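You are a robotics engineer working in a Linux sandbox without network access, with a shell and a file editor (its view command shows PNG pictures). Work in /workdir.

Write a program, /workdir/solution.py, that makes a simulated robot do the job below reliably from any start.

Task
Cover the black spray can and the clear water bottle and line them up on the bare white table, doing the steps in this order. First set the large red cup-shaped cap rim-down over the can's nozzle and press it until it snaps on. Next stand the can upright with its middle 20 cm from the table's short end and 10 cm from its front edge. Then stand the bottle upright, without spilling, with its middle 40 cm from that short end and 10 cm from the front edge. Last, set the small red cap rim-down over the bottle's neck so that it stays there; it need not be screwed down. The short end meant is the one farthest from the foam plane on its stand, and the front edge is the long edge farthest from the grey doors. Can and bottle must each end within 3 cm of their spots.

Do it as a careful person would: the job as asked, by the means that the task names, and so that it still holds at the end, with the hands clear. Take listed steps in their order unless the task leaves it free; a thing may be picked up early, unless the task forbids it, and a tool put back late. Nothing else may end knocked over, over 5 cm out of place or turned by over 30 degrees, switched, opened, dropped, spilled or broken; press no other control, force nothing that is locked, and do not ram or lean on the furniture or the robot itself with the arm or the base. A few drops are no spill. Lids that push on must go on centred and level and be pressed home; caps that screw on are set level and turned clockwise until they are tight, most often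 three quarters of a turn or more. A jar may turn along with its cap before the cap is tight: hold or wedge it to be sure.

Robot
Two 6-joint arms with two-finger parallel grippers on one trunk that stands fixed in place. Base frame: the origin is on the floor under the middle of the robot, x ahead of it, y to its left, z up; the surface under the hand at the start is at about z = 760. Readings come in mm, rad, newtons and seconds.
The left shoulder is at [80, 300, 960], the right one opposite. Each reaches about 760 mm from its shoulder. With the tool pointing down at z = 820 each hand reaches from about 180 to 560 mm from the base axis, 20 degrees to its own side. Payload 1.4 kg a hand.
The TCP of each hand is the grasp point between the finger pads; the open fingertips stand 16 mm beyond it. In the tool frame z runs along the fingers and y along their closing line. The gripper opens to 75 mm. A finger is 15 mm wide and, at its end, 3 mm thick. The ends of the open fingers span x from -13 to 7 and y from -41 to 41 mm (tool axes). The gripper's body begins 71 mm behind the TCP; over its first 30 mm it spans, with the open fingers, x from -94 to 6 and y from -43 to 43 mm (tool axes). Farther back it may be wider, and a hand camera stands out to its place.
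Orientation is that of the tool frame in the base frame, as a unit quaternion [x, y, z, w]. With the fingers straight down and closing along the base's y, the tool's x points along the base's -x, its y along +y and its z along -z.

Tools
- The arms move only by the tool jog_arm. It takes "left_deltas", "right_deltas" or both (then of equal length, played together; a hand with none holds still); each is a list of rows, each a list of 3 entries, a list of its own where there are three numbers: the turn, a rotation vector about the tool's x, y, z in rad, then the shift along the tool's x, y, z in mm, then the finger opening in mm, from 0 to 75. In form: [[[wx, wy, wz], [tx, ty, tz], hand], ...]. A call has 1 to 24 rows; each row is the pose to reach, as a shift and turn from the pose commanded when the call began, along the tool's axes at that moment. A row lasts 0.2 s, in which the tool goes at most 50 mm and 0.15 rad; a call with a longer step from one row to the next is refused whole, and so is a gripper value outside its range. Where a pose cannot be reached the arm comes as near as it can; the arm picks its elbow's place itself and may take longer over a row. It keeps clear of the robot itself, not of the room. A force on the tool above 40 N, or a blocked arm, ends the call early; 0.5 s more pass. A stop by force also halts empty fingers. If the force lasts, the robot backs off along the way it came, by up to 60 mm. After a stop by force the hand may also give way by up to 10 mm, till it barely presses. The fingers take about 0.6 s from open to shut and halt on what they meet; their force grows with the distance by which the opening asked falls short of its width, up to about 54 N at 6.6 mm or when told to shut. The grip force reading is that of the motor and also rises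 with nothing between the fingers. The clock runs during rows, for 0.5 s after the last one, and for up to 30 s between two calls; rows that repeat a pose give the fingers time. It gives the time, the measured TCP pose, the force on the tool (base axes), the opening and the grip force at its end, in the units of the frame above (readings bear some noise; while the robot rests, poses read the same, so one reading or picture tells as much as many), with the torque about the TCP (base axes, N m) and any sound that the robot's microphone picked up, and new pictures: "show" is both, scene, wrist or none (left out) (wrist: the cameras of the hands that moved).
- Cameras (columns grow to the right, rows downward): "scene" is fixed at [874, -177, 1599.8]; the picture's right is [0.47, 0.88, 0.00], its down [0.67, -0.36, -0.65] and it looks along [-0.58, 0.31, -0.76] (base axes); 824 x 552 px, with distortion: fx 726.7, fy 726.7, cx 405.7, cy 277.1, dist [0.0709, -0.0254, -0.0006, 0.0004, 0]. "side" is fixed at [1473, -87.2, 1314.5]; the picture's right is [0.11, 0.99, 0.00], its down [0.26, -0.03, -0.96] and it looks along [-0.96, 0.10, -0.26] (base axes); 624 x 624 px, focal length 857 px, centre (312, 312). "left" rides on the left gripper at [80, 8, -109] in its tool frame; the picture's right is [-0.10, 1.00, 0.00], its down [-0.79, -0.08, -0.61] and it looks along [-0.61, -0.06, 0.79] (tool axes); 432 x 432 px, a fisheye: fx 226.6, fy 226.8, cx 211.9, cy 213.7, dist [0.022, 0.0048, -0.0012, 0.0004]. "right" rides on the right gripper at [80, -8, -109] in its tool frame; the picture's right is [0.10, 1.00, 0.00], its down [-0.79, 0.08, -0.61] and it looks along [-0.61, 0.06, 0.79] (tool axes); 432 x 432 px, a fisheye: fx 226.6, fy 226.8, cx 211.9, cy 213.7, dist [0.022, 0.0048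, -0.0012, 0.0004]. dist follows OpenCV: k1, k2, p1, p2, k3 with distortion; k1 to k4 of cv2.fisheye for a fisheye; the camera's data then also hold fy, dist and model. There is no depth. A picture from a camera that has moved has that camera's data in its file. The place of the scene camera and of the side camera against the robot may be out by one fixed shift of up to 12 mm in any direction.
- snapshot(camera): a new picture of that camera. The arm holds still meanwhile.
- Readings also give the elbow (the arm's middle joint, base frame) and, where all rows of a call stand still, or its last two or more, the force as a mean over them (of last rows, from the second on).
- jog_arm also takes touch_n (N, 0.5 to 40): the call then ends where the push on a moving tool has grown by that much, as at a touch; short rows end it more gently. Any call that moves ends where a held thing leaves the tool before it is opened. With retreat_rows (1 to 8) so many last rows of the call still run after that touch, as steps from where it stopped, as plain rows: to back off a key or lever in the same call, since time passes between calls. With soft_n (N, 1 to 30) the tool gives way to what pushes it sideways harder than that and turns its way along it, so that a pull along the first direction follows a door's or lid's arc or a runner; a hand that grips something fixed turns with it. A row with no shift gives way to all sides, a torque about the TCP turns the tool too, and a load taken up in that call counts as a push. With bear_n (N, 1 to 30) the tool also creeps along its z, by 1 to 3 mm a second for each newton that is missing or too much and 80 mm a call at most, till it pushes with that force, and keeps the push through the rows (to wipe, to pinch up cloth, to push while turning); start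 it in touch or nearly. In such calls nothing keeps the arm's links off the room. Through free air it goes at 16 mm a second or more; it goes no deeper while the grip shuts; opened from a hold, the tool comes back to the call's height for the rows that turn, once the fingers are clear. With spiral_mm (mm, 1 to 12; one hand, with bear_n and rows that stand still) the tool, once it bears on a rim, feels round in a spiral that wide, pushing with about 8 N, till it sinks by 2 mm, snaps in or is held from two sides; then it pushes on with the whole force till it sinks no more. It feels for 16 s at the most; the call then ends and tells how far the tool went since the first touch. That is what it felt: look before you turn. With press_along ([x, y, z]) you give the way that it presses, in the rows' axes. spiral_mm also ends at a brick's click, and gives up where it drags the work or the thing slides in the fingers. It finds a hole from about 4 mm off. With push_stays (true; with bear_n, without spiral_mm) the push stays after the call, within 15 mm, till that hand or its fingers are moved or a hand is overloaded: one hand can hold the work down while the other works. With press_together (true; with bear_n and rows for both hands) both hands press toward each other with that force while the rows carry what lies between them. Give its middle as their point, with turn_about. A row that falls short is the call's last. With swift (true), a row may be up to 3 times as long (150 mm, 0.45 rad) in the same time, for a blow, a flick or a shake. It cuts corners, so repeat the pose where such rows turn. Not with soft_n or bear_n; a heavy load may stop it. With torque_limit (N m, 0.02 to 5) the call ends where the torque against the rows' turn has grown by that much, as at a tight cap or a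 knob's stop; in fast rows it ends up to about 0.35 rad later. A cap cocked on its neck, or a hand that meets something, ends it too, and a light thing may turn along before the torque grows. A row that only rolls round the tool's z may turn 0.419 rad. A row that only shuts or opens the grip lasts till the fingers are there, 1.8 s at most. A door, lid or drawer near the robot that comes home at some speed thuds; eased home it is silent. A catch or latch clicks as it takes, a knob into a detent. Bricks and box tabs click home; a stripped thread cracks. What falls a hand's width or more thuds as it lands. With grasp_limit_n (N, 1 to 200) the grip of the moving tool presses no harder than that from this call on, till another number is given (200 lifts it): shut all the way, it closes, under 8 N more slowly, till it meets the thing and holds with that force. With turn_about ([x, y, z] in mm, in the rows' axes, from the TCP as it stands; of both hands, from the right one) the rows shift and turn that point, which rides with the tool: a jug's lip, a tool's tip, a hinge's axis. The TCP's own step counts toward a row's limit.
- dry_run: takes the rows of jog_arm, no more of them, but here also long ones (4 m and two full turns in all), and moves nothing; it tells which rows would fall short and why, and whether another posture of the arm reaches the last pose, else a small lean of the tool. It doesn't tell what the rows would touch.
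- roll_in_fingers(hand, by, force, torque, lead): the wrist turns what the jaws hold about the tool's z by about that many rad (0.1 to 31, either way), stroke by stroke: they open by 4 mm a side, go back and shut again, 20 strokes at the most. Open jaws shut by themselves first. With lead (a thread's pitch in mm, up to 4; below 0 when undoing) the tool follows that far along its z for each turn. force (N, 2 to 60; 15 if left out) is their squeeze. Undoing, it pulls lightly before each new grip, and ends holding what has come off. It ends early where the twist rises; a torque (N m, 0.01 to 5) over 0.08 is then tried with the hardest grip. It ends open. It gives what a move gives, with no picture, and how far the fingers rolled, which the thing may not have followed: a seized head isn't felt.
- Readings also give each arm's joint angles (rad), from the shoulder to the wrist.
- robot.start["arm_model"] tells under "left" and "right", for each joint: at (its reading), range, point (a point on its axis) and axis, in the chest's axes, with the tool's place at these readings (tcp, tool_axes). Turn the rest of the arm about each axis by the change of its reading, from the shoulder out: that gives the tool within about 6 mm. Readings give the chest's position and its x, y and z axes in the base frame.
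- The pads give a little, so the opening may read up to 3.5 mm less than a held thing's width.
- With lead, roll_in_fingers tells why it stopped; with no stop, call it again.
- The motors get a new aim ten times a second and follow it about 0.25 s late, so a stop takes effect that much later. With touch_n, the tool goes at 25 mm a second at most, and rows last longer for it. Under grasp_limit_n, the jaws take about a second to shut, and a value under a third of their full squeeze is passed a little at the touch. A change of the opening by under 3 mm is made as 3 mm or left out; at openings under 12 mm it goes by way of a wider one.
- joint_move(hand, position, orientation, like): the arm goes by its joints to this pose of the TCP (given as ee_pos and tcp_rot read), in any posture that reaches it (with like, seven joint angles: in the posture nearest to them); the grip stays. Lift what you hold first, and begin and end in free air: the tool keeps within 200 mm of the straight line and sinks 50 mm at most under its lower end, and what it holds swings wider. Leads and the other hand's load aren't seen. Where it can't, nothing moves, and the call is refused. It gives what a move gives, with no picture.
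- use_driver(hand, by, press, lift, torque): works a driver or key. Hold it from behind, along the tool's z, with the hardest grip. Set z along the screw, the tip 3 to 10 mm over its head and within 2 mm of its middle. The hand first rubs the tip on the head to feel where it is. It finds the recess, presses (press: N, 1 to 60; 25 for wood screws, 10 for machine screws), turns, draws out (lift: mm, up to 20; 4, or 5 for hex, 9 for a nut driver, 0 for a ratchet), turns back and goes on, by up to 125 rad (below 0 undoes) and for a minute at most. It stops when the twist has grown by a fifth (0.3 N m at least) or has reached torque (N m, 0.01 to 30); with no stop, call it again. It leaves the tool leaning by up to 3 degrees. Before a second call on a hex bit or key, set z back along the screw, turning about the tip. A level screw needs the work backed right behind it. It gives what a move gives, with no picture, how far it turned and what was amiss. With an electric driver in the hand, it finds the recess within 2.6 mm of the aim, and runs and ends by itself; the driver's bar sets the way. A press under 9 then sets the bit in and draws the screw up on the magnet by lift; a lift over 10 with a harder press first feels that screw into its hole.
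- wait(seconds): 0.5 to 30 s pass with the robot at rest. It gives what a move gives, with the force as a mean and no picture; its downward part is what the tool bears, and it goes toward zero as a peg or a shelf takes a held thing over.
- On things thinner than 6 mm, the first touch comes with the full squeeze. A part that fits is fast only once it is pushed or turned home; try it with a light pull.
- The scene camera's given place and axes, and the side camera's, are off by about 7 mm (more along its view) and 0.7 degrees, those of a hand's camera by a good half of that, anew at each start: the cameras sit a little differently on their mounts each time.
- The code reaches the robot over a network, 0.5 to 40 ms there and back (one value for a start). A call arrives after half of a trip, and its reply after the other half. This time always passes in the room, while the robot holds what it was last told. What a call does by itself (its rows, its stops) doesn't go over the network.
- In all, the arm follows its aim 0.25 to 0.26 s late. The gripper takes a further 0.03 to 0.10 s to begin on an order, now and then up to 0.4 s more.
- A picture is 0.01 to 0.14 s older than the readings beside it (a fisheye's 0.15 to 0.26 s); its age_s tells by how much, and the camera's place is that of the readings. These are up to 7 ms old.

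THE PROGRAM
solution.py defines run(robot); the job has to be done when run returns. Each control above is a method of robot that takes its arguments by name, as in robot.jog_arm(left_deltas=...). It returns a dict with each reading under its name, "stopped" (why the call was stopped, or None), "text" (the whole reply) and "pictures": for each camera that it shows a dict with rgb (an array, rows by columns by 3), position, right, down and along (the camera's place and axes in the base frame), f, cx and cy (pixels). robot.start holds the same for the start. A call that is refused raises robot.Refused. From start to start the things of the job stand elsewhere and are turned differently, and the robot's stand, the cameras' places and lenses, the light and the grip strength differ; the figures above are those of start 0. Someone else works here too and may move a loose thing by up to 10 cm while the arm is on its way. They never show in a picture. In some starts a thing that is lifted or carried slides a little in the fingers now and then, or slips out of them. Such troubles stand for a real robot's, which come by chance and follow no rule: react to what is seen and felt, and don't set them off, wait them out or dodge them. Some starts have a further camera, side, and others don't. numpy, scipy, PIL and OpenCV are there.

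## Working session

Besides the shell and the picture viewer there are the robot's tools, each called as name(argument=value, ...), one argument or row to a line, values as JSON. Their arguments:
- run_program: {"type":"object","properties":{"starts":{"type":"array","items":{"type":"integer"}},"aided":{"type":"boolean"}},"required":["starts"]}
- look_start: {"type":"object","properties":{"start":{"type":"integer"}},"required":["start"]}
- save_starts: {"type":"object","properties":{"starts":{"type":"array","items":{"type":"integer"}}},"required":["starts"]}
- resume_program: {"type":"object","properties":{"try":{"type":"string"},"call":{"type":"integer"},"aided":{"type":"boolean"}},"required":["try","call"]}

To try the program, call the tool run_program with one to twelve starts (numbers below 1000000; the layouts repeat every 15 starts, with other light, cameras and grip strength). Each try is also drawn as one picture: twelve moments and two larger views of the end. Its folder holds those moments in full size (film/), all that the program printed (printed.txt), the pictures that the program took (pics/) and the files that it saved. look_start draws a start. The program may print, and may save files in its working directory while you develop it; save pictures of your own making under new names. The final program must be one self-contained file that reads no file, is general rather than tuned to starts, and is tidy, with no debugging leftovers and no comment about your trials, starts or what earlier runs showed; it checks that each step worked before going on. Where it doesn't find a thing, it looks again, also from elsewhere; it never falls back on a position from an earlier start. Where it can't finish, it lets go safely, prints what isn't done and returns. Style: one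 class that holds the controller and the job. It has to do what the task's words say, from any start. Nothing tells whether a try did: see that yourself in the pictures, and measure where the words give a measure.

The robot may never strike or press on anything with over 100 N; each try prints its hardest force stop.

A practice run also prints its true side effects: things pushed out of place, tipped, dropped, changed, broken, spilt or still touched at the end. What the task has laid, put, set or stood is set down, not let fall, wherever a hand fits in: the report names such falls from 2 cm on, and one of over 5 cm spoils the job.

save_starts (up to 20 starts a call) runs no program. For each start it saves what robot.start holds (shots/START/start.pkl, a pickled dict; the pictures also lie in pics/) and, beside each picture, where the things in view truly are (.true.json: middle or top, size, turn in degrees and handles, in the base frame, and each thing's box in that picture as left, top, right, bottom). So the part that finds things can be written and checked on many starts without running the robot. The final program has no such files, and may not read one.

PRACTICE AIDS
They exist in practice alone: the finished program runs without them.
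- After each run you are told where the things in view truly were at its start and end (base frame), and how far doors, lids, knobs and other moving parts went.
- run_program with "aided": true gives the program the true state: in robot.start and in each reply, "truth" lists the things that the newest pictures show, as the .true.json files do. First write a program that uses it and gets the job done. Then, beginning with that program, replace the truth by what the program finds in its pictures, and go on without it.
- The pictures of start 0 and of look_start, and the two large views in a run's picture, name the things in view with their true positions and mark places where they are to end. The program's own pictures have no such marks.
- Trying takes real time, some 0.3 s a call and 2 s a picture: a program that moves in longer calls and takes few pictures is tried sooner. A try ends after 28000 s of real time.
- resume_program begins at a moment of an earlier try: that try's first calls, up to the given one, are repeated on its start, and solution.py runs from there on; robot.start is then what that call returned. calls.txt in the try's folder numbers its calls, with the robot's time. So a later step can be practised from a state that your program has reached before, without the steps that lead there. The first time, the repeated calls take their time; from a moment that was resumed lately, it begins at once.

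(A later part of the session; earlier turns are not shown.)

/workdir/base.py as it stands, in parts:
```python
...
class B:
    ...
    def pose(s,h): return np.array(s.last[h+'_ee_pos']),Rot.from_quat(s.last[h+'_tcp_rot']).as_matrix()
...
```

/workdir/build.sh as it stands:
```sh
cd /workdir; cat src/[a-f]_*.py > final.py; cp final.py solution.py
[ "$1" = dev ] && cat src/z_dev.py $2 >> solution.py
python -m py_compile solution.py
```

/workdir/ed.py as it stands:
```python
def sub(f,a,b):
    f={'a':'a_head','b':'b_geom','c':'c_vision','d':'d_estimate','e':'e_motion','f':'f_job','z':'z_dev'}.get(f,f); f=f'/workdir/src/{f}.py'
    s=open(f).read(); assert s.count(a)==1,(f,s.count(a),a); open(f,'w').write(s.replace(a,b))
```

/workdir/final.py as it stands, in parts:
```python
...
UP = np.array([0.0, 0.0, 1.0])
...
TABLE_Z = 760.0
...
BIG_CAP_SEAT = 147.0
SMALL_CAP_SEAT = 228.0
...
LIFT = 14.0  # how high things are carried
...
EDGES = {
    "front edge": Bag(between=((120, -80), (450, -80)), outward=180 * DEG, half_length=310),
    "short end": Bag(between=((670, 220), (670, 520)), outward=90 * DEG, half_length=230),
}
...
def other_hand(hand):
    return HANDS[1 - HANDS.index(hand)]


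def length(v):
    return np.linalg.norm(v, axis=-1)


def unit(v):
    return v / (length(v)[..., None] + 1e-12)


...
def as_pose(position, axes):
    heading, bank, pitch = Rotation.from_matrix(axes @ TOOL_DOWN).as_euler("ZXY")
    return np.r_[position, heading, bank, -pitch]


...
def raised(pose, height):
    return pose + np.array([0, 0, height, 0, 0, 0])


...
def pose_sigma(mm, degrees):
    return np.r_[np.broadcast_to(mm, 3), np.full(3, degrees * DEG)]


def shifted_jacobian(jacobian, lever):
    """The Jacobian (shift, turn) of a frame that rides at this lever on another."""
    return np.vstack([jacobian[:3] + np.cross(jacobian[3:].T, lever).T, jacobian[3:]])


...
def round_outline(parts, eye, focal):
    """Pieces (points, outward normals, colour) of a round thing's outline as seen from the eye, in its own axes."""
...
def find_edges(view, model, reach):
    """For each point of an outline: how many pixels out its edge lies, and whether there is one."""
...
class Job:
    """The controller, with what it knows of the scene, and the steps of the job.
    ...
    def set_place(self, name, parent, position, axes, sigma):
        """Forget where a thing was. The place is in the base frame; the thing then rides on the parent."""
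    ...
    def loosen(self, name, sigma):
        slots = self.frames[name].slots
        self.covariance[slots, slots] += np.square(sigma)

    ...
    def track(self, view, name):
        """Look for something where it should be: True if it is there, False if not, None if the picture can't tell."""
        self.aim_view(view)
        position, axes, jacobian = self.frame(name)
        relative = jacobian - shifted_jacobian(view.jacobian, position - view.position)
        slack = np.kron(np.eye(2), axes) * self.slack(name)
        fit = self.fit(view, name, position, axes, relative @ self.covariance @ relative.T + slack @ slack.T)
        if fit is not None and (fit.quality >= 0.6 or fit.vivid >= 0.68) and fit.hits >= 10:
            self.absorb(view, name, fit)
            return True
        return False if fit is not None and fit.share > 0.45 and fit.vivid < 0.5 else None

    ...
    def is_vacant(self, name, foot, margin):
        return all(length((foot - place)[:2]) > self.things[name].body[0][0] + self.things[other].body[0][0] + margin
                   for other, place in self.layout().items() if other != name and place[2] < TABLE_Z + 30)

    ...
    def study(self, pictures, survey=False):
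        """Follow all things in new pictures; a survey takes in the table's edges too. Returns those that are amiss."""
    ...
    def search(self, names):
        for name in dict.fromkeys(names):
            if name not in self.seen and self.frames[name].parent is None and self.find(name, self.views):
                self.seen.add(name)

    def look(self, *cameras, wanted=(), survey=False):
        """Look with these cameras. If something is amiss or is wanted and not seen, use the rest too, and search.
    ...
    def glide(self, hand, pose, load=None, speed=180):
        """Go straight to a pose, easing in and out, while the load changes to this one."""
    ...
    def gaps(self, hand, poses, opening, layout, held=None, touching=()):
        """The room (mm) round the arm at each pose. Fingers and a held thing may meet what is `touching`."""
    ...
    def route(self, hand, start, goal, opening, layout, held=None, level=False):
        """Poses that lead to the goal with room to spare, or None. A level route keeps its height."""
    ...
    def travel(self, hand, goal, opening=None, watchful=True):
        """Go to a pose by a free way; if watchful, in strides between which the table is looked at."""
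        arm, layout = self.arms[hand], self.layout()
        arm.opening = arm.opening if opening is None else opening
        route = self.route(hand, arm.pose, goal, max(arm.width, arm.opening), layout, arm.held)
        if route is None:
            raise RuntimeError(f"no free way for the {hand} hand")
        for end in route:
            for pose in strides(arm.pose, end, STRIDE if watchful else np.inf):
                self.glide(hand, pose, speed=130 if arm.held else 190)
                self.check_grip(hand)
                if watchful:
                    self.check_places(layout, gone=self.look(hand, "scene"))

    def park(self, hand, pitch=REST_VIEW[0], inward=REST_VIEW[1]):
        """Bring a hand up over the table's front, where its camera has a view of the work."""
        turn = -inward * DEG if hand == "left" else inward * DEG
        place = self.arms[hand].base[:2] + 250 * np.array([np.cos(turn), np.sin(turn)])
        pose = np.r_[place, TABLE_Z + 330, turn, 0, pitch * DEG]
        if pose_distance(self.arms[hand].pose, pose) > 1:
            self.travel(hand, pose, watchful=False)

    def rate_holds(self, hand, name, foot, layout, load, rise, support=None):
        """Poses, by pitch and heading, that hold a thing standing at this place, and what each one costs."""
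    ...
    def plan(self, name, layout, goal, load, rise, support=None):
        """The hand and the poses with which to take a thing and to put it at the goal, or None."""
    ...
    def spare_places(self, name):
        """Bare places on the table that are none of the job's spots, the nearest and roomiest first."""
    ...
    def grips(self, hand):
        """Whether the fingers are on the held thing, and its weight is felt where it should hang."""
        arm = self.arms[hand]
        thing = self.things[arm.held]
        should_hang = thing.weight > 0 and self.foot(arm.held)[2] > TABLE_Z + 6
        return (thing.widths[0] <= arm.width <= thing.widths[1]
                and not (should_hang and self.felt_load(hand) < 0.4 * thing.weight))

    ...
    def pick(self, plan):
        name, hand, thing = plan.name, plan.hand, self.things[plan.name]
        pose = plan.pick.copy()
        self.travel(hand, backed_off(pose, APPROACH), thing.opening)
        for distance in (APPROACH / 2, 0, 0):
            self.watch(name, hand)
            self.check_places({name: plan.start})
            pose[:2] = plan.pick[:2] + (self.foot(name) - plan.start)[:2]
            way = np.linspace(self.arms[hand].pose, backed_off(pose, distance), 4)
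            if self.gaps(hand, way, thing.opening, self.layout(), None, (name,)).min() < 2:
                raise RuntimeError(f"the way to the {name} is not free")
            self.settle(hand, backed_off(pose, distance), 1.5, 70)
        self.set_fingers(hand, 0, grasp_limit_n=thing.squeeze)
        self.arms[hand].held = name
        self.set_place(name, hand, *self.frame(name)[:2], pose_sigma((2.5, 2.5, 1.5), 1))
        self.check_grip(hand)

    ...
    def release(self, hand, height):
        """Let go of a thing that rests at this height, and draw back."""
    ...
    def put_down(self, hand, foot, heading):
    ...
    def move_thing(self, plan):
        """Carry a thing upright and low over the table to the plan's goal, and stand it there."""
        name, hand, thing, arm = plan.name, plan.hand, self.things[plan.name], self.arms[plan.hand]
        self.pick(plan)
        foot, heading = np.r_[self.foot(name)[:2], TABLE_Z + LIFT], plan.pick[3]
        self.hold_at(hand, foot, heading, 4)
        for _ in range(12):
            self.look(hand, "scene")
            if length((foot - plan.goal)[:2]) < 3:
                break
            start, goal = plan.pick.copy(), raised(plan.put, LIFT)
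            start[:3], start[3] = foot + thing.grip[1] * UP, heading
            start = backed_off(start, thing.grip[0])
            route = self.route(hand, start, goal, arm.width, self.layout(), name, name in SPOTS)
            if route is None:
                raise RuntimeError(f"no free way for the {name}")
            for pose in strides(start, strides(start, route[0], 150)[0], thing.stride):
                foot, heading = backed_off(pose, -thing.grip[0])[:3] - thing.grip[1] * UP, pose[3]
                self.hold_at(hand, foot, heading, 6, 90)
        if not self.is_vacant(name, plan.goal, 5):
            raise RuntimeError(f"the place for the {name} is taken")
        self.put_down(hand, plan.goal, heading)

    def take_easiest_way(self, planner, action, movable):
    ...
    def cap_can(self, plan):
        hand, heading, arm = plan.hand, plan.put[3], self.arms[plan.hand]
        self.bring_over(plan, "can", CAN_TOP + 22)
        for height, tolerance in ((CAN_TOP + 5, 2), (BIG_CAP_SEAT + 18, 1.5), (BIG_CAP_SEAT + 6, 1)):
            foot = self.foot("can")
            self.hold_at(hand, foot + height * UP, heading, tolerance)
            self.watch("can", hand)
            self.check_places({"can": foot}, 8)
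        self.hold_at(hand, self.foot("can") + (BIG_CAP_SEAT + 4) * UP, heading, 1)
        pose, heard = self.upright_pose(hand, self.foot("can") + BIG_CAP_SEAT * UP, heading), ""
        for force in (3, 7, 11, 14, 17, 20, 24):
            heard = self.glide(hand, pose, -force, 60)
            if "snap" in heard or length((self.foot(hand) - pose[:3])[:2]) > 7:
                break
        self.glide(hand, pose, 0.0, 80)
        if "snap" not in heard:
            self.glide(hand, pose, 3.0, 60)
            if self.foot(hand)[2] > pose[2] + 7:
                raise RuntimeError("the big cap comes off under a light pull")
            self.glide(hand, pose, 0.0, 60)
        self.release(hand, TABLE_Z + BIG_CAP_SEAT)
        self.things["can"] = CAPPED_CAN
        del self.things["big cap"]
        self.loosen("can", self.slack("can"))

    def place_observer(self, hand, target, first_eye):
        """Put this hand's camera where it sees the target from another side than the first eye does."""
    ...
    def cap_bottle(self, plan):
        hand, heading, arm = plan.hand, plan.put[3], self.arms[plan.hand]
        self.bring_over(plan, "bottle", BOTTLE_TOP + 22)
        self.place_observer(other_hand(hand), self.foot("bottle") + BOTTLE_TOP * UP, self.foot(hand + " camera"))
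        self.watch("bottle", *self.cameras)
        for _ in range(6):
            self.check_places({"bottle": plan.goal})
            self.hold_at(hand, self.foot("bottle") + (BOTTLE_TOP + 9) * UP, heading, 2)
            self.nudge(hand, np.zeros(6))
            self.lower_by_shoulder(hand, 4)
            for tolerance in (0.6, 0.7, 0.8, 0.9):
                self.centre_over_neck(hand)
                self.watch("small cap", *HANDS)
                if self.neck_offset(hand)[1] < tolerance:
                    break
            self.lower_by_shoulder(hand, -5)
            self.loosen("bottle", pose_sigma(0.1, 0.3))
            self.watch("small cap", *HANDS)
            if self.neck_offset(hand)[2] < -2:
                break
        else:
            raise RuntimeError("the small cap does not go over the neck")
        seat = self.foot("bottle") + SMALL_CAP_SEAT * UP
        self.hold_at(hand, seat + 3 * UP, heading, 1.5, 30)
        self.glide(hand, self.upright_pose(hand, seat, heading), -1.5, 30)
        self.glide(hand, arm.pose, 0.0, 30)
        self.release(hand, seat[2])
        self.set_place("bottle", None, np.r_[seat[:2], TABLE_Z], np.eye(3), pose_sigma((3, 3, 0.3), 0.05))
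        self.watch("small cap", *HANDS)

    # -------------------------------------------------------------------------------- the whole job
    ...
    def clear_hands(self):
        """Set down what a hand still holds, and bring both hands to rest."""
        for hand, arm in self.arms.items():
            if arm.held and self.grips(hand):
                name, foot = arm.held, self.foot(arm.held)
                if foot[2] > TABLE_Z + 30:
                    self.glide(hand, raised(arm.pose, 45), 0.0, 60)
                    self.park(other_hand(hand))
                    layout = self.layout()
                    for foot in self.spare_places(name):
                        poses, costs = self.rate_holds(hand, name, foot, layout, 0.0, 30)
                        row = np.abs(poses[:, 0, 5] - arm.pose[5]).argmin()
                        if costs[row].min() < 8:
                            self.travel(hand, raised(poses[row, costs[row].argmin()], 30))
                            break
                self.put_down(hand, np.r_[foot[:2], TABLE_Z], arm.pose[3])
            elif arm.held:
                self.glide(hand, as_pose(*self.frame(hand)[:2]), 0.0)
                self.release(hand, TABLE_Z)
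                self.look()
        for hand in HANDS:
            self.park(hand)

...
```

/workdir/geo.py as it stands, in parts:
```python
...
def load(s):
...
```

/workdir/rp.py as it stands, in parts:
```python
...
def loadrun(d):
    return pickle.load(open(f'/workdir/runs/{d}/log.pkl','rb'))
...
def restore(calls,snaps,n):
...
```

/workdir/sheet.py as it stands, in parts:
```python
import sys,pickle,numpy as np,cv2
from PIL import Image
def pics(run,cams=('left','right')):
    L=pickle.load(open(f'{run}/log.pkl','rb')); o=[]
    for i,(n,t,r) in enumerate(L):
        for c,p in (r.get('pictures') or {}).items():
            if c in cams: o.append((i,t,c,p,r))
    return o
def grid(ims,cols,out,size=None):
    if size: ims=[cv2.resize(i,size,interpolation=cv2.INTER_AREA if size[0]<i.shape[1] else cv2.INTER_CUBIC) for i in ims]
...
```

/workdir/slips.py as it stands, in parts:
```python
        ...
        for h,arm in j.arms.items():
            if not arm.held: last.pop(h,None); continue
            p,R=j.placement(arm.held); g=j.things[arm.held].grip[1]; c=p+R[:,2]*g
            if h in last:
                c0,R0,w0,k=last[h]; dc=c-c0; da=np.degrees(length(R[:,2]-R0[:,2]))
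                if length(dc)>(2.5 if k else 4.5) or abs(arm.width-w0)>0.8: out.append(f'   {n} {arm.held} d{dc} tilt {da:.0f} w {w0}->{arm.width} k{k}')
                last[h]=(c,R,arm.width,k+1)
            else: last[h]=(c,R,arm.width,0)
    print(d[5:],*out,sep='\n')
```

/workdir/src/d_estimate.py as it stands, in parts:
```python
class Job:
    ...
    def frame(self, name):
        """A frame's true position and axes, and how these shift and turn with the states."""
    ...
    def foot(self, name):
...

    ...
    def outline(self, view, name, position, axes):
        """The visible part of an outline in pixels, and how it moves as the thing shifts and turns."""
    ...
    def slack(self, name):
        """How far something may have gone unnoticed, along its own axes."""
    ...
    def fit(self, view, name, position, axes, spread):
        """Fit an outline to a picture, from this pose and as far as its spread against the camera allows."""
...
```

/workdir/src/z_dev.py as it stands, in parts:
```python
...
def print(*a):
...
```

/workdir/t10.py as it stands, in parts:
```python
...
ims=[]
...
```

View /workdir/v/a.png

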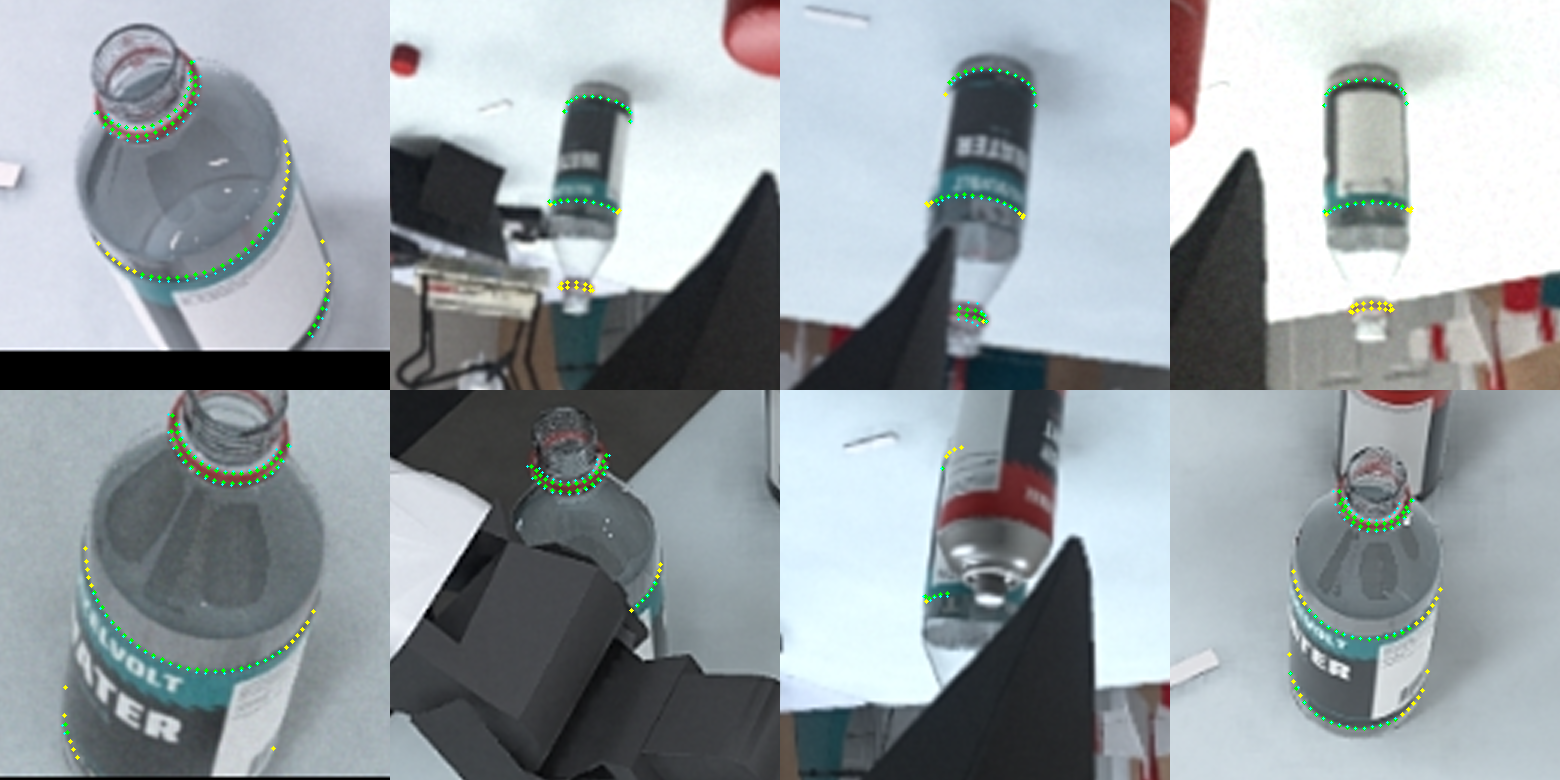

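```bash
cd /workdir && cat > t11.py <<'EOF'
from rp import *
import glob,os
# per piece residuals of the bottle outline in all stored looks where it stands on the table
rows=[]
for d in sorted(glob.glob('runs/020_*'))+sorted(glob.glob('runs/019_*')):
    d=os.path.basename(d); calls,snaps=loadrun(d)
    for s in snaps[2::4]:
        j,m=restore(calls,snaps,s[0])
        if 'bottle' not in j.located or j.frames['bottle'].parent or j.foot('small cap')[2]>900: continue
        for v in j.views:
            p,R,J=j.frame('bottle'); rel=J-shifted_jacobian(v.jacobian,p-v.position); sl=np.kron(np.eye(2),R)*j.slack('bottle')
            f=j.fit(v,'bottle',p,R,rel@j.covariance@rel.T+sl@sl.T)
            if not f or f.share<.45 or not hasattr(f,'position'): continue
            mo=j.outline(v,'bottle',f.position,f.axes)
            if mo is None: continue
            off,fo=find_edges(v,mo,2)
            e=v.position-p-220*UP
            rows.append(dict(d=d,m=m,cam=v.name,dist=length(e),el=np.degrees(np.arcsin(e[2]/length(e))),sc=v.focal[0]/length(e),q=f.quality,vv=f.vivid,share=f.share,hits=f.hits,
               pieces={k:(int((mo.numbers==k).sum()),fo[mo.numbers==k].mean(),np.median(off[(mo.numbers==k)&fo]) if ((mo.numbers==k)&fo).any() else np.nan,(fo&(abs(off)<.9))[mo.numbers==k].mean()) for k in set(mo.numbers)}))
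pickle.dump(rows,open('t11.pkl','wb'))
EOF
time python t11.py; cat > t12.py <<'EOF'
import pickle,numpy as np,warnings
warnings.simplefilter('ignore')
rows=pickle.load(open('t11.pkl','rb'))
names=['rUp','rLo','rS','rS','tUp','tS','tS','dLo','dS','dS']
def show(t,rs):
    if not rs: return
    print(t,len(rs),'ok %.2f'%np.mean([r['q']>=.6 or r['vv']>=.68 for r in rs]),'false %.2f'%np.mean([not(r['q']>=.6 or r['vv']>=.68) and r['vv']<.5 for r in rs]),'el %.0f sc %.2f'%(np.mean([r['el'] for r in rs]),np.mean([r['sc'] for r in rs])),end=' | ')
    for k in (0,1,2,4,5,7,8):
        a=np.array([r['pieces'][k] for r in rs if k in r['pieces']])
        if len(a): print(names[k],'n%.0f f%.2f o%.2f g%.2f'%(a[:,0].mean(),a[:,1].mean(),np.nanmedian(a[:,2]),a[:,3].mean()),end=' | ')
    print()
for lo,hi in((0,45),(45,55),(55,62),(62,90)): show(f'scene el{lo}',[r for r in rows if r['cam']=='scene' and lo<=r['el']<hi])
show('side',[r for r in rows if r['cam']=='side'])
for lo,hi in((0,.45),(.45,.6),(.6,.75),(.75,1),(1,1.5),(1.5,9)): show(f'hand sc{lo}',[r for r in rows if r['cam'] in('left','right') and lo<=r['sc']<hi])
EOF
python t12.py
```

```text
scene el0 71 ok 0.96 false 0.03 el 40 sc 0.79 | rUp n14 f0.98 o1.00 g0.31 | rLo n14 f0.98 o0.37 g0.98 | rS n1 f0.89 o0.83 g0.56 | tUp n28 f0.84 o0.08 g0.84 | tS n1 f0.02 o1.07 g0.00 | dLo n25 f0.97 o0.03 g0.95 | dS n1 f0.07 o-0.19 g0.07 | 
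scene el45 33 ok 0.91 false 0.03 el 50 sc 0.84 | rUp n14 f0.96 o1.09 g0.15 | rLo n14 f0.96 o0.38 g0.92 | rS n1 f0.91 o1.01 g0.27 | tUp n28 f0.79 o0.11 g0.79 | tS n1 f0.00 onan g0.00 | dLo n26 f0.90 o0.05 g0.89 | dS n1 f0.59 o-0.26 g0.41 | 
scene el55 32 ok 0.25 false 0.00 el 59 sc 0.96 | rUp n17 f1.00 o1.23 g0.09 | rLo n16 f1.00 o0.13 g0.92 | rS n1 f1.00 o1.00 g0.38 | tUp n32 f0.71 o0.09 g0.71 | tS n1 f0.00 onan g0.00 | dLo n19 f0.59 o0.14 g0.59 | dS n1 f0.00 onan g0.00 | 
scene el62 17 ok 0.00 false 0.41 el 64 sc 0.85 | rUp n14 f0.95 o1.18 g0.09 | rLo n14 f1.00 o0.56 g0.82 | rS n1 f0.94 o1.09 g0.29 | tUp n28 f0.54 o0.10 g0.54 | tS n1 f0.00 onan g0.00 | dLo n14 f0.43 o0.12 g0.42 | dS n1 f0.00 onan g0.00 | 
side 15 ok 1.00 false 0.00 el 23 sc 0.85 | rUp n15 f0.99 o0.48 g0.63 | rLo n15 f1.00 o0.30 g1.00 | rS n1 f1.00 o0.59 g0.87 | tUp n31 f0.92 o0.09 g0.92 | tS n2 f0.30 o0.39 g0.27 | dLo n29 f0.99 o0.08 g0.99 | dS n1 f0.50 o-0.27 g0.50 | 
hand sc0 42 ok 0.38 false 0.50 el 12 sc 0.39 | rUp n5 f0.50 o1.23 g0.12 | rLo n5 f0.62 o1.13 g0.19 | rS n1 f0.56 o0.70 g0.41 | tUp n12 f0.74 o0.22 g0.74 | tS n1 f0.28 o0.18 g0.28 | dLo n11 f0.98 o0.08 g0.97 | dS n1 f0.56 o-0.32 g0.53 | 
hand sc0.45 58 ok 0.81 false 0.17 el 12 sc 0.51 | rUp n8 f0.73 o1.16 g0.21 | rLo n8 f0.90 o0.70 g0.67 | rS n1 f0.59 o0.63 g0.50 | tUp n16 f0.78 o0.09 g0.77 | tS n1 f0.23 o-0.02 g0.23 | dLo n16 f0.99 o0.03 g0.99 | dS n1 f0.75 o-0.28 g0.74 | 
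hand sc0.6 34 ok 1.00 false 0.00 el 7 sc 0.68 | rUp n9 f0.90 o0.63 g0.58 | rLo n9 f0.98 o0.45 g0.85 | rS n1 f0.58 o0.60 g0.47 | tUp n20 f0.86 o0.09 g0.86 | tS n1 f0.36 o0.04 g0.34 | dLo n20 f0.98 o0.02 g0.97 | dS n1 f0.59 o-0.38 g0.53 | 
hand sc0.75 34 ok 0.94 false 0.06 el -1 sc 0.86 | rUp n10 f0.85 o0.08 g0.70 | rLo n10 f0.91 o0.12 g0.81 | rS n1 f0.64 o0.48 g0.64 | tUp n24 f0.85 o0.07 g0.84 | tS n2 f0.41 o-0.01 g0.39 | dLo n24 f0.96 o0.04 g0.95 | dS n1 f0.66 o-0.27 g0.66 | 
hand sc1 25 ok 0.96 false 0.04 el 11 sc 1.23 | rUp n20 f0.87 o-0.03 g0.74 | rLo n20 f0.93 o-0.07 g0.92 | rS n1 f0.96 o0.37 g0.92 | tUp n36 f0.83 o-0.00 g0.82 | tS n2 f0.31 o0.61 g0.22 | dLo n27 f1.00 o0.04 g1.00 | dS n1 f0.00 onan g0.00 | 
hand sc1.5 3 ok 1.00 false 0.00 el 5 sc 1.68 | rUp n28 f0.98 o-0.19 g0.88 | rLo n27 f0.99 o-0.19 g0.93 | rS n1 f1.00 o-0.05 g1.00 | tUp n40 f0.87 o-0.02 g0.87 | tS n3 f0.25 o0.90 g0.08 | 
real	0m33.991s
user	0m32.984s
sys	0m1.084s
```

```bash
cd /workdir && cat > /tmp/e3.py <<'EOF'
from ed import sub
sub('a', '''        outline=[("upper", "red", 17.4, 223.1, 0.5), ("lower", "red", 17.4, 218.3, 0.5),
                 ("side", "red", 17.4, 219.3, 222.3), ("upper", "teal", 37.9, 139.2, 0),
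                 ("side", "teal", 37.9, 128, 137), ("lower", "dark", 38.2, 22.6, 0), ("side", "dark", 38.2, 24, 31)],
''', '''        outline=[("upper", "teal", 37.9, 139.2, 0), ("side", "teal", 37.9, 128, 137),
                 ("lower", "dark", 38.2, 22.6, 0), ("side", "dark", 38.2, 24, 31)],
''')
sub('a', '''CAPPED_CAN = Bag(''', '''NECK_RING = [("upper", "red", 17.4, 222.9, 1.6), ("lower", "red", 17.4, 218.3, 0.5), ("side", "red", 17.4, 219.3, 222.3)]
NECK_RING_SCALE = 0.62  # px a mm; from farther away the bottle's thin ring does not show
CAPPED_CAN = Bag(''')
sub('d', '''            pieces = round_outline(self.things[name].outline, eye, view.focal[0])
''', '''            shows_ring = name == "bottle" and view.focal[0] > NECK_RING_SCALE * length(eye - SMALL_CAP_SEAT * UP)
            pieces = round_outline(NECK_RING * int(shows_ring) + self.things[name].outline, eye, view.focal[0])
''')
sub('c', '''        angles = middle + half * ((np.arange(count) + 0.5) * 2 / count - 1) * (1 if is_end else 0.88)
''', '''        if not is_end:
            half *= 0.88 - 0.25 * unit(eye - a * UP)[2] ** 2  # a band of colour thins out towards the limbs
        angles = middle + half * ((np.arange(count) + 0.5) * 2 / count - 1)
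''')
EOF
python /tmp/e3.py; sh build.sh; sed -i 's/for k in set(mo.numbers)}))/for k in set(mo.numbers)} if len(set(mo.colours))==3 else {}))/' t11.py; python t11.py; python t12.py; python t10.py
```

```text
scene el0 71 ok 0.99 false 0.01 el 40 sc 0.79 | rUp n14 f0.99 o0.05 g0.98 | rLo n14 f0.98 o0.40 g0.98 | rS n1 f0.91 o0.82 g0.56 | tUp n28 f0.94 o0.10 g0.94 | tS n1 f0.02 o1.07 g0.00 | dLo n25 f0.98 o0.03 g0.97 | dS n1 f0.07 o-0.24 g0.07 | 
scene el45 33 ok 0.97 false 0.03 el 50 sc 0.84 | rUp n14 f0.97 o0.03 g0.97 | rLo n14 f0.96 o0.30 g0.96 | rS n1 f0.91 o1.05 g0.06 | tUp n28 f0.94 o0.11 g0.94 | tS n1 f0.00 onan g0.00 | dLo n26 f0.94 o0.04 g0.93 | dS n1 f0.59 o-0.20 g0.41 | 
scene el55 32 ok 1.00 false 0.00 el 59 sc 0.96 | rUp n17 f1.00 o-0.24 g1.00 | rLo n16 f1.00 o-0.00 g1.00 | rS n1 f1.00 o1.04 g0.12 | tUp n32 f0.92 o0.19 g0.92 | tS n1 f0.00 onan g0.00 | dLo n18 f0.52 o0.06 g0.52 | dS n1 f0.00 onan g0.00 | 
scene el62 17 ok 0.82 false 0.00 el 64 sc 0.85 | rUp n14 f1.00 o-0.13 g1.00 | rLo n14 f1.00 o0.17 g0.87 | rS n1 f1.00 o1.07 g0.00 | tUp n28 f0.72 o0.35 g0.72 | tS n1 f0.00 onan g0.00 | dLo n13 f0.67 o0.05 g0.67 | dS n1 f0.00 onan g0.00 | 
side 15 ok 1.00 false 0.00 el 23 sc 0.85 | rUp n15 f0.97 o0.05 g0.97 | rLo n15 f1.00 o0.21 g1.00 | rS n1 f1.00 o0.61 g1.00 | tUp n32 f0.97 o0.09 g0.97 | tS n2 f0.33 o0.61 g0.33 | dLo n31 f1.00 o0.02 g1.00 | dS n1 f0.64 o-0.24 g0.64 | 
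hand sc0 44 ok 0.98 false 0.02 el 11 sc 0.39 | 
hand sc0.45 62 ok 0.97 false 0.00 el 12 sc 0.52 | 
hand sc0.6 35 ok 1.00 false 0.00 el 7 sc 0.68 | rUp n9 f0.97 o0.38 g0.83 | rLo n9 f0.99 o0.48 g0.80 | rS n1 f0.58 o0.47 g0.37 | tUp n20 f0.89 o0.06 g0.88 | tS n1 f0.25 o-0.03 g0.25 | dLo n19 f0.99 o0.02 g0.98 | dS n1 f0.48 o-0.39 g0.43 | 
hand sc0.75 34 ok 0.94 false 0.06 el -1 sc 0.86 | rUp n10 f0.87 o0.01 g0.86 | rLo n9 f0.95 o0.12 g0.82 | rS n1 f0.70 o0.54 g0.70 | tUp n25 f0.88 o0.09 g0.88 | tS n2 f0.38 o-0.01 g0.38 | dLo n21 f0.96 o0.04 g0.96 | dS n1 f0.67 o-0.26 g0.67 | 
hand sc1 25 ok 0.96 false 0.04 el 11 sc 1.23 | rUp n14 f0.93 o-0.04 g0.93 | rLo n14 f0.80 o-0.06 g0.78 | rS n1 f1.00 o0.52 g1.00 | tUp n33 f0.92 o-0.00 g0.92 | tS n2 f0.22 o-0.27 g0.22 | dLo n27 f1.00 o0.04 g1.00 | dS n1 f0.00 onan g0.00 | 
hand sc1.5 3 ok 1.00 false 0.00 el 5 sc 1.68 | 
020_start121 213 scene (np.float64(0.78), np.float64(0.82), np.float64(0.84), np.int64(59))
020_start121 213 left (np.float64(1.0), np.float64(0.85), np.float64(0.77), np.int64(22))
020_start121 213 right (np.float64(1.0), np.float64(0.82), np.float64(0.72), np.int64(28))
020_start128 135 left (np.float64(1.0), np.float64(0.9), np.float64(0.81), np.int64(28))
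020_start128 135 scene (np.float64(0.74), np.float64(0.88), np.float64(0.93), np.int64(70))
020_start124 290 right None
020_start124 290 scene (np.float64(0.44), np.float64(0.91), np.float64(0.91), np.int64(31))
020_start120 10 left (np.float64(0.31), np.float64(0.58), np.float64(0.58), np.int64(7))
020_start120 10 scene (np.float64(1.0), np.float64(0.64), np.float64(0.63), np.int64(48))
```

```bash
cd /workdir && cat > t11.py <<'EOF'
from rp import *
import glob,os
rows=[]
for d in sum([sorted(glob.glob(f'runs/{p}_*')) for p in sys.argv[1:]],[]):
    d=os.path.basename(d); calls,snaps=loadrun(d)
    for s in snaps[2::4]:
        j,m=restore(calls,snaps,s[0])
        for name in j.things:
          if name not in j.located or j.frames[name].parent or j.foot(name)[2]>770: continue
          for v in j.views:
            p,R,J=j.frame(name); rel=J-shifted_jacobian(v.jacobian,p-v.position); sl=np.kron(np.eye(2),R)*j.slack(name)
            f=j.fit(v,name,p,R,rel@j.covariance@rel.T+sl@sl.T)
            if not f or f.share<.45: continue
            mo=j.outline(v,name,f.position,f.axes)
            if mo is None: continue
            off,fo=find_edges(v,mo,2)
            e=v.position-p-j.things[name].grip[1]*UP
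            rows.append(dict(name=name if j.things[name] is not CAPPED_CAN else 'capped',d=d,m=m,cam=v.name,dist=length(e),el=np.degrees(np.arcsin(e[2]/length(e))),sc=v.focal[0]/length(e),q=f.quality,vv=f.vivid,share=f.share,hits=f.hits,
               pieces={k:(int((mo.numbers==k).sum()),fo[mo.numbers==k].mean(),np.median(off[(mo.numbers==k)&fo]) if ((mo.numbers==k)&fo).any() else np.nan,(fo&(abs(off)<.9))[mo.numbers==k].mean()) for k in set(mo.numbers)}))
pickle.dump(rows,open('t11.pkl','wb'))
EOF
time python t11.py 020 019; cat > t12.py <<'EOF'
import pickle,numpy as np,warnings
warnings.simplefilter('ignore')
R=pickle.load(open('t11.pkl','rb'))
isok=lambda r:(r['q']>=.6 or r['vv']>=.68) and r['hits']>=10
def show(t,rs):
    if not rs: return
    print(' ',t,len(rs),'ok %.2f'%np.mean([isok(r) for r in rs]),'false %.2f'%np.mean([not isok(r) and r['vv']<.5 for r in rs]),'el %.0f sc %.2f'%(np.mean([r['el'] for r in rs]),np.mean([r['sc'] for r in rs])),end=' | ')
    for k in range(8):
        a=np.array([r['pieces'][k] for r in rs if k in r['pieces']])
        if len(a) and a[:,0].mean()>2 and name!='bottle': print(k,'n%.0f o%.2f g%.2f'%(a[:,0].mean(),np.nanmedian(a[:,2]),a[:,3].mean()),end=' | ')
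    print()
for name in ('big cap','small cap','can','capped','bottle'):
    print(name); rows=[r for r in R if r['name']==name]
    for lo,hi in((0,50),(50,60),(60,90)): show(f'scene el{lo}',[r for r in rows if r['cam']=='scene' and lo<=r['el']<hi])
    for lo,hi in((0,.45),(.45,.7),(.7,1.2),(1.2,9)): show(f'hand sc{lo}',[r for r in rows if r['cam'] in('left','right') and lo<=r['sc']<hi])
print([(r['name'],r['d'][4:],r['m'],r['cam']) for r in R if not isok(r) and r['vv']<.5][:40])
EOF
python t12.py
```

```text
big cap
  scene el0 16 ok 1.00 false 0.00 el 45 sc 0.63 | 0 n20 o0.13 g1.00 | 1 n18 o0.16 g1.00 | 2 n7 o0.04 g1.00 | 3 n7 o0.04 g1.00 | 
  scene el50 20 ok 1.00 false 0.00 el 55 sc 0.68 | 0 n22 o0.08 g0.99 | 1 n17 o0.15 g0.99 | 2 n6 o0.06 g0.94 | 3 n6 o0.04 g1.00 | 
  scene el60 5 ok 0.80 false 0.20 el 64 sc 0.76 | 0 n25 o0.09 g0.79 | 1 n22 o0.16 g0.75 | 2 n5 o-0.15 g0.77 | 3 n4 o0.00 g0.80 | 
  hand sc0 8 ok 1.00 false 0.00 el 34 sc 0.38 | 0 n13 o-0.05 g1.00 | 1 n10 o-0.12 g1.00 | 2 n5 o0.03 g1.00 | 3 n4 o-0.18 g0.97 | 
  hand sc0.45 19 ok 0.95 false 0.05 el 41 sc 0.56 | 0 n20 o0.02 g0.94 | 1 n15 o0.04 g0.94 | 2 n6 o0.03 g0.95 | 3 n6 o-0.05 g0.97 | 
  hand sc0.7 24 ok 1.00 false 0.00 el 38 sc 1.03 | 0 n35 o-0.00 g1.00 | 1 n23 o0.08 g0.97 | 2 n11 o0.02 g0.99 | 3 n11 o0.06 g0.94 | 
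  hand sc1.2 14 ok 1.00 false 0.00 el 30 sc 1.58 | 0 n40 o-0.02 g0.91 | 1 n38 o0.10 g0.94 | 2 n17 o0.02 g0.95 | 3 n18 o-0.02 g0.90 | 
small cap
  scene el0 47 ok 1.00 false 0.00 el 45 sc 0.64 | 0 n11 o0.00 g1.00 | 1 n11 o0.03 g1.00 | 2 n3 o-0.31 g0.96 | 3 n3 o-0.04 g1.00 | 
  scene el50 40 ok 1.00 false 0.00 el 55 sc 0.68 | 0 n12 o-0.00 g1.00 | 1 n11 o0.07 g1.00 | 2 n2 o-0.40 g0.78 | 3 n2 o-0.08 g1.00 | 
  scene el60 55 ok 0.98 false 0.02 el 66 sc 0.73 | 0 n13 o-0.01 g0.98 | 1 n12 o-0.02 g0.93 | 
  hand sc0 71 ok 0.87 false 0.03 el 30 sc 0.37 | 0 n6 o-0.27 g0.90 | 1 n6 o-0.30 g0.87 | 
  hand sc0.45 74 ok 0.93 false 0.03 el 40 sc 0.52 | 0 n9 o-0.17 g0.91 | 1 n8 o-0.25 g0.85 | 2 n2 o-0.13 g0.97 | 3 n2 o-0.40 g0.84 | 
  hand sc0.7 21 ok 0.95 false 0.05 el 38 sc 1.05 | 0 n20 o-0.21 g0.95 | 1 n16 o-0.14 g0.95 | 2 n5 o0.00 g0.95 | 3 n5 o-0.27 g0.74 | 
  hand sc1.2 15 ok 1.00 false 0.00 el 29 sc 1.51 | 0 n29 o-0.21 g0.92 | 1 n23 o-0.06 g0.99 | 2 n9 o0.02 g0.92 | 3 n9 o0.17 g0.88 | 
can
  scene el0 30 ok 0.97 false 0.03 el 44 sc 0.70 | 0 n22 o0.31 g0.85 | 3 n20 o0.22 g0.95 | 
  scene el50 8 ok 1.00 false 0.00 el 54 sc 0.80 | 0 n25 o0.27 g0.93 | 3 n21 o0.33 g1.00 | 
  scene el60 10 ok 1.00 false 0.00 el 60 sc 0.78 | 0 n25 o0.29 g0.95 | 3 n22 o0.37 g1.00 | 
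  hand sc0 4 ok 0.75 false 0.25 el 23 sc 0.38 | 0 n12 o0.33 g0.61 | 3 n10 o0.16 g0.77 | 
  hand sc0.45 21 ok 0.95 false 0.05 el 30 sc 0.55 | 0 n17 o0.23 g0.77 | 3 n14 o0.16 g0.90 | 
  hand sc0.7 44 ok 0.93 false 0.07 el 33 sc 1.08 | 0 n31 o0.05 g0.90 | 1 n3 o0.52 g0.32 | 2 n3 o0.14 g0.42 | 3 n22 o0.12 g0.81 | 
  hand sc1.2 20 ok 1.00 false 0.00 el 30 sc 1.30 | 0 n37 o0.10 g0.96 | 1 n4 o1.18 g0.30 | 2 n4 o0.39 g0.53 | 3 n24 o0.30 g0.96 | 
capped
  scene el0 99 ok 0.99 false 0.01 el 41 sc 0.71 | 0 n24 o0.07 g0.99 | 1 n8 o0.34 g0.89 | 2 n8 o0.37 g0.99 | 5 n20 o0.08 g0.99 | 
  scene el50 26 ok 1.00 false 0.00 el 54 sc 0.79 | 0 n28 o0.08 g1.00 | 1 n7 o0.39 g0.96 | 2 n7 o0.42 g1.00 | 5 n20 o0.14 g1.00 | 
  hand sc0 17 ok 0.94 false 0.06 el 21 sc 0.42 | 0 n14 o0.13 g0.94 | 1 n6 o-0.04 g0.95 | 2 n5 o-0.15 g0.95 | 5 n11 o0.09 g0.95 | 
  hand sc0.45 102 ok 0.98 false 0.02 el 25 sc 0.60 | 0 n21 o0.00 g0.98 | 1 n8 o-0.01 g0.98 | 2 n8 o-0.05 g0.99 | 5 n14 o0.04 g0.98 | 
  hand sc0.7 61 ok 0.98 false 0.02 el 32 sc 0.87 | 0 n31 o-0.01 g0.98 | 1 n11 o0.04 g0.97 | 2 n10 o0.06 g0.96 | 5 n16 o0.04 g0.98 | 
  hand sc1.2 14 ok 1.00 false 0.00 el 28 sc 1.47 | 0 n40 o-0.03 g0.96 | 1 n18 o0.20 g0.88 | 2 n18 o0.15 g0.92 | 3 n3 o0.15 g0.94 | 4 n3 o0.34 g0.98 | 5 n23 o-0.01 g1.00 | 
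bottle
  scene el0 122 ok 0.98 false 0.02 el 42 sc 0.80 | 
  scene el50 42 ok 1.00 false 0.00 el 56 sc 0.95 | 
  scene el60 23 ok 0.87 false 0.00 el 63 sc 0.86 | 
  hand sc0 43 ok 0.98 false 0.02 el 10 sc 0.39 | 
  hand sc0.45 96 ok 0.98 false 0.00 el 8 sc 0.56 | 
  hand sc0.7 115 ok 0.97 false 0.03 el 13 sc 0.91 | 
  hand sc1.2 46 ok 0.85 false 0.00 el 26 sc 1.44 | 
[('can', 'start120', 10, 'left'), ('can', 'start120', 26, 'left'), ('can', 'start120', 36, 'right'), ('can', 'start120', 48, 'left'), ('bottle', 'start121', 208, 'right'), ('bottle', 'start122', 118, 'right'), ('bottle', 'start122', 118, 'scene'), ('capped', 'start123', 124, 'right'), ('small cap', 'start124', 250, 'left'), ('capped', 'start125', 142, 'right'), ('bottle', 'start125', 194, 'left'), ('bottle', 'start125', 194, 'scene'), ('can', 'start126', 10, 'left'), ('can', 'start126', 10, 'scene'), ('small cap', 'start127', 134, 'left'), ('capped', 'start127', 134, 'left'), ('capped', 'start127', 134, 'scene'), ('bottle', 'start128', 198, 'left'), ('small cap', 'start128', 309, 'right'), ('capped', 'start129', 91, 'left'), ('small cap', 'start130', 222, 'right'), ('small cap', 'start130', 222, 'scene'), ('big cap', 'start131', 11, 'left'), ('big cap', 'start131', 11, 'scene'), ('small cap', 'start470095', 178, 'left')]
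real	0m43.911s
user	0m43.583s
sys	0m0.492s
```

```bash
cd /workdir && cat > /tmp/e4.py <<'EOF'
from ed import sub
sub('d', 'fit.share > 0.45 and fit.vivid < 0.5 else None', 'fit.share > 0.45 and fit.vivid < 0.4 else None')
sub('f', '''        self.arms[hand].held = name
''', '''        self.arms[hand].held, self.arms[hand].taken_from = name, plan.start
''')
sub('f', '''            self.look(hand, "scene")
            if length((foot - plan.goal)[:2]) < 3:
                break
            start, goal = plan.pick.copy(), raised(plan.put, LIFT)
''', '''            self.look(hand, "scene")
            start, goal = plan.pick.copy(), raised(plan.put, LIFT)
            if self.gaps(hand, goal, arm.width, self.layout(), name) < 0:
                raise RuntimeError(f"the place for the {name} is taken")
            if length((foot - plan.goal)[:2]) < 3:
                break
''')
sub('f', '''        if not self.is_vacant(name, plan.goal, 5):
            raise RuntimeError(f"the place for the {name} is taken")
        self.put_down(hand, plan.goal, heading)
''', '''        self.put_down(hand, np.r_[foot[:2], TABLE_Z], heading)

    def put_back(self, hand):
        """Lift a cap off what it is over, and set it down where it was taken or else at a spare place."""
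        arm = self.arms[hand]
        name, rim, layout = arm.held, self.foot(arm.held), self.layout()
        rises = [foot[2] + self.things[other].body[-1][1] + 12 - rim[2]
                 for other, foot in layout.items() if length((foot - rim)[:2]) < 40]
        self.glide(hand, raised(arm.pose, max([0, *rises])), 0.0, 60)
        self.park(other_hand(hand))
        for foot in [arm.taken_from, *self.spare_places(name)]:
            poses, costs = self.rate_holds(hand, name, foot, layout, 0.0, 30)
            row = np.abs(poses[:, 0, 5] - arm.pose[5]).argmin()
            goal = raised(poses[row, costs[row].argmin()], 30)
            if costs[row].min() < 20 and self.route(hand, arm.pose, goal, arm.width, layout, name) is not None:
                self.travel(hand, goal)
                self.put_down(hand, foot, goal[3])
                return
        raise RuntimeError(f"there is no place for the {name}")
''')
sub('f', '''            if arm.held and self.grips(hand):
                name, foot = arm.held, self.foot(arm.held)
                if foot[2] > TABLE_Z + 30:
                    self.glide(hand, raised(arm.pose, 45), 0.0, 60)
                    self.park(other_hand(hand))
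                    layout = self.layout()
                    for foot in self.spare_places(name):
                        poses, costs = self.rate_holds(hand, name, foot, layout, 0.0, 30)
                        row = np.abs(poses[:, 0, 5] - arm.pose[5]).argmin()
                        if costs[row].min() < 8:
                            self.travel(hand, raised(poses[row, costs[row].argmin()], 30))
                            break
                self.put_down(hand, np.r_[foot[:2], TABLE_Z], arm.pose[3])
            elif arm.held:
                self.glide(hand, as_pose(*self.frame(hand)[:2]), 0.0)
                self.release(hand, TABLE_Z)
                self.look()
''', '''            if not arm.held:
                continue
            foot = self.foot(arm.held)
            if not self.grips(hand):
                self.glide(hand, as_pose(*self.frame(hand)[:2]), 0.0)
                self.release(hand, TABLE_Z)
                self.look()
            elif foot[2] > TABLE_Z + 30:
                self.put_back(hand)
            else:
                self.put_down(hand, np.r_[foot[:2], TABLE_Z], arm.pose[3])
''')
sub('f', '''        self.release(hand, TABLE_Z + BIG_CAP_SEAT)
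        self.things["can"] = CAPPED_CAN
        del self.things["big cap"]
        self.loosen("can", self.slack("can"))
''', '''        del self.things["big cap"]
        self.things["can"], arm.held = CAPPED_CAN, "can"
        self.release(hand, TABLE_Z)
''')
sub('f', '''        self.release(hand, seat[2])
        self.set_place("bottle", None, np.r_[seat[:2], TABLE_Z], np.eye(3), pose_sigma((3, 3, 0.3), 0.05))
''', '''        self.set_place("bottle", None, np.r_[seat[:2], TABLE_Z], np.eye(3), pose_sigma((3, 3, 0.3), 0.05))
        self.release(hand, seat[2])
''')
EOF
python /tmp/e4.py; sh build.sh; cat > t_start.py <<'EOF'
import sys,time,pickle,json,glob,os
exec(open('/workdir/final.py').read())
from geo import load
np.set_printoptions(precision=1,suppress=True,linewidth=190)
for s in map(int,sys.argv[1:]) if sys.argv[1:] else sorted(int(os.path.basename(d)) for d in glob.glob('shots/*')):
    d,th=load(s)
    if os.environ.get('NOSIDE'): d['pictures'].pop('side',None)
    t=time.time(); j=Job(Bag(start=d)); j.search(j.study(d['pictures'],True))
    T={'big cap':th.get('big'),'small cap':th.get('small'),'can':th.get('spray can'),'bottle':th.get('water bottle')}
    o=[f"{n[:3]} "+(str(j.foot(n)[:2]-T[n]['centre'][:2]) if T[n] else '?') if n in j.located else n+' NONE' for n in T]
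    c=np.array(th['work table']['top'][:2])+[-565,913] if 'work table' in th else np.array(th['tablet']['centre'][:2])+[-376,928]
    o+=[f"{n[:2]} {j.foot(n)[i]-c[i]:.1f}" if n in j.located else n+' NONE' for i,n in enumerate(EDGES)]
    print(s,*o,f'{time.time()-t:.1f}s',len(d['pictures']))
EOF
NOSIDE=1 python t_start.py
```

```text
0 big [-0.7  0.9] sma [-1.2 -0.7] can [-0.9  0.4] bot [-0.3 -0.5] fr -1.6 sh 0.8 1.6s 3
1 big [ 1.2 -1. ] sma [ 0.4 -2.5] can [ 1.  -1.5] bot [ 2.7 -1.4] fr 0.4 sh -0.8 1.6s 3
2 big [-0.7 -1.5] sma [-1.2 -1.3] can [-0.9 -0.8] bot [-1.2 -1. ] fr 0.5 sh -2.4 1.7s 3
3 big [ 0.3 -0. ] sma [-1.5  0.1] can [ 0.  -0.3] bot [-0.7 -0.7] fr -2.0 sh -1.3 1.4s 3
4 big [0.8 0.1] sma [ 1.3 -0.6] can [0.9 0.3] bot [1.3 0.3] fr 0.2 sh 0.1 1.6s 3
5 big [-2.6 -2.2] sma [-3.3 -3.2] can [-2.7 -2.2] bot [-2.7 -3.3] fr -3.0 sh -1.6 1.4s 3
6 big [ 0.2 -0.1] sma [-0.1 -0.3] can [-0.1  0.5] bot [ 0.  -0.6] fr 0.0 sh 0.4 1.6s 3
7 big [ 1.4 -0.3] sma [-0.6 -0.4] can NONE bot [-0.   0.5] fr 0.8 sh 0.5 1.3s 3
8 big [-3.2 -0.6] sma [-1.8  0.1] can [-3.5  0.9] bot [-2.6  1.4] fr -1.8 sh 0.7 1.6s 3
9 big [-4.4  2.2] sma [-1.8  0.9] can [-3.4  1.9] bot [-2.2  2.1] fr -3.9 sh -2.1 1.7s 3
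10 big [-0.5 -2.9] sma [-1.4 -0.6] can [ 0.1 -0.2] bot [-0.3 -0.6] fr -0.6 sh -2.5 1.5s 3
11 big [-1.  -0.9] sma [-1.3 -1.2] can [-1.3 -0.9] bot [-1.5 -1. ] fr -1.0 sh -1.8 1.5s 3
12 big [-0.5 -0.5] sma [-1.  -1.7] can [-1.  -0.4] bot [-0.  -1.8] fr -1.7 sh -0.9 1.7s 3
13 big [-0.4 -1.2] sma [-1.1 -1.8] can [-1.2 -1.5] bot [-0.7 -1.4] fr -1.0 sh -0.5 1.6s 3
14 big [-0.5 -0.6] sma [-1.3 -2.3] can [-0.7 -1.2] bot [-1.3 -2. ] fr 0.1 sh -1.5 1.8s 3
15 big [0.  0.5] sma [-0.5 -0.9] can [-0.4 -0.2] bot [-0.  -0.5] fr -0.7 sh 0.3 1.5s 3
16 big [ 0.2 -1.7] sma [-0.2 -1.5] can [-0.7 -2.4] bot [-0.7 -1.8] fr 0.1 sh -1.5 1.4s 3
17 big [-0.3  0.1] sma [-1.6 -1. ] can [-0.2  0.5] bot [-1.4 -0.6] fr 0.2 sh -0.4 1.8s 3
18 big [-0.6 -0.5] sma [-1.6  0.9] can [-1.1 -0.5] bot [-2.1  2.7] fr -2.4 sh -2.0 1.4s 3
19 big [-2.2 -1. ] sma [-0.7 -1.4] can [-4.4 -8.1] bot [ 0.2 -2.6] fr -1.1 sh -1.5 1.3s 3
```

```bash
cd /workdir && sh build.sh dev exp_mv.py && echo ok
```

```text
ok
```

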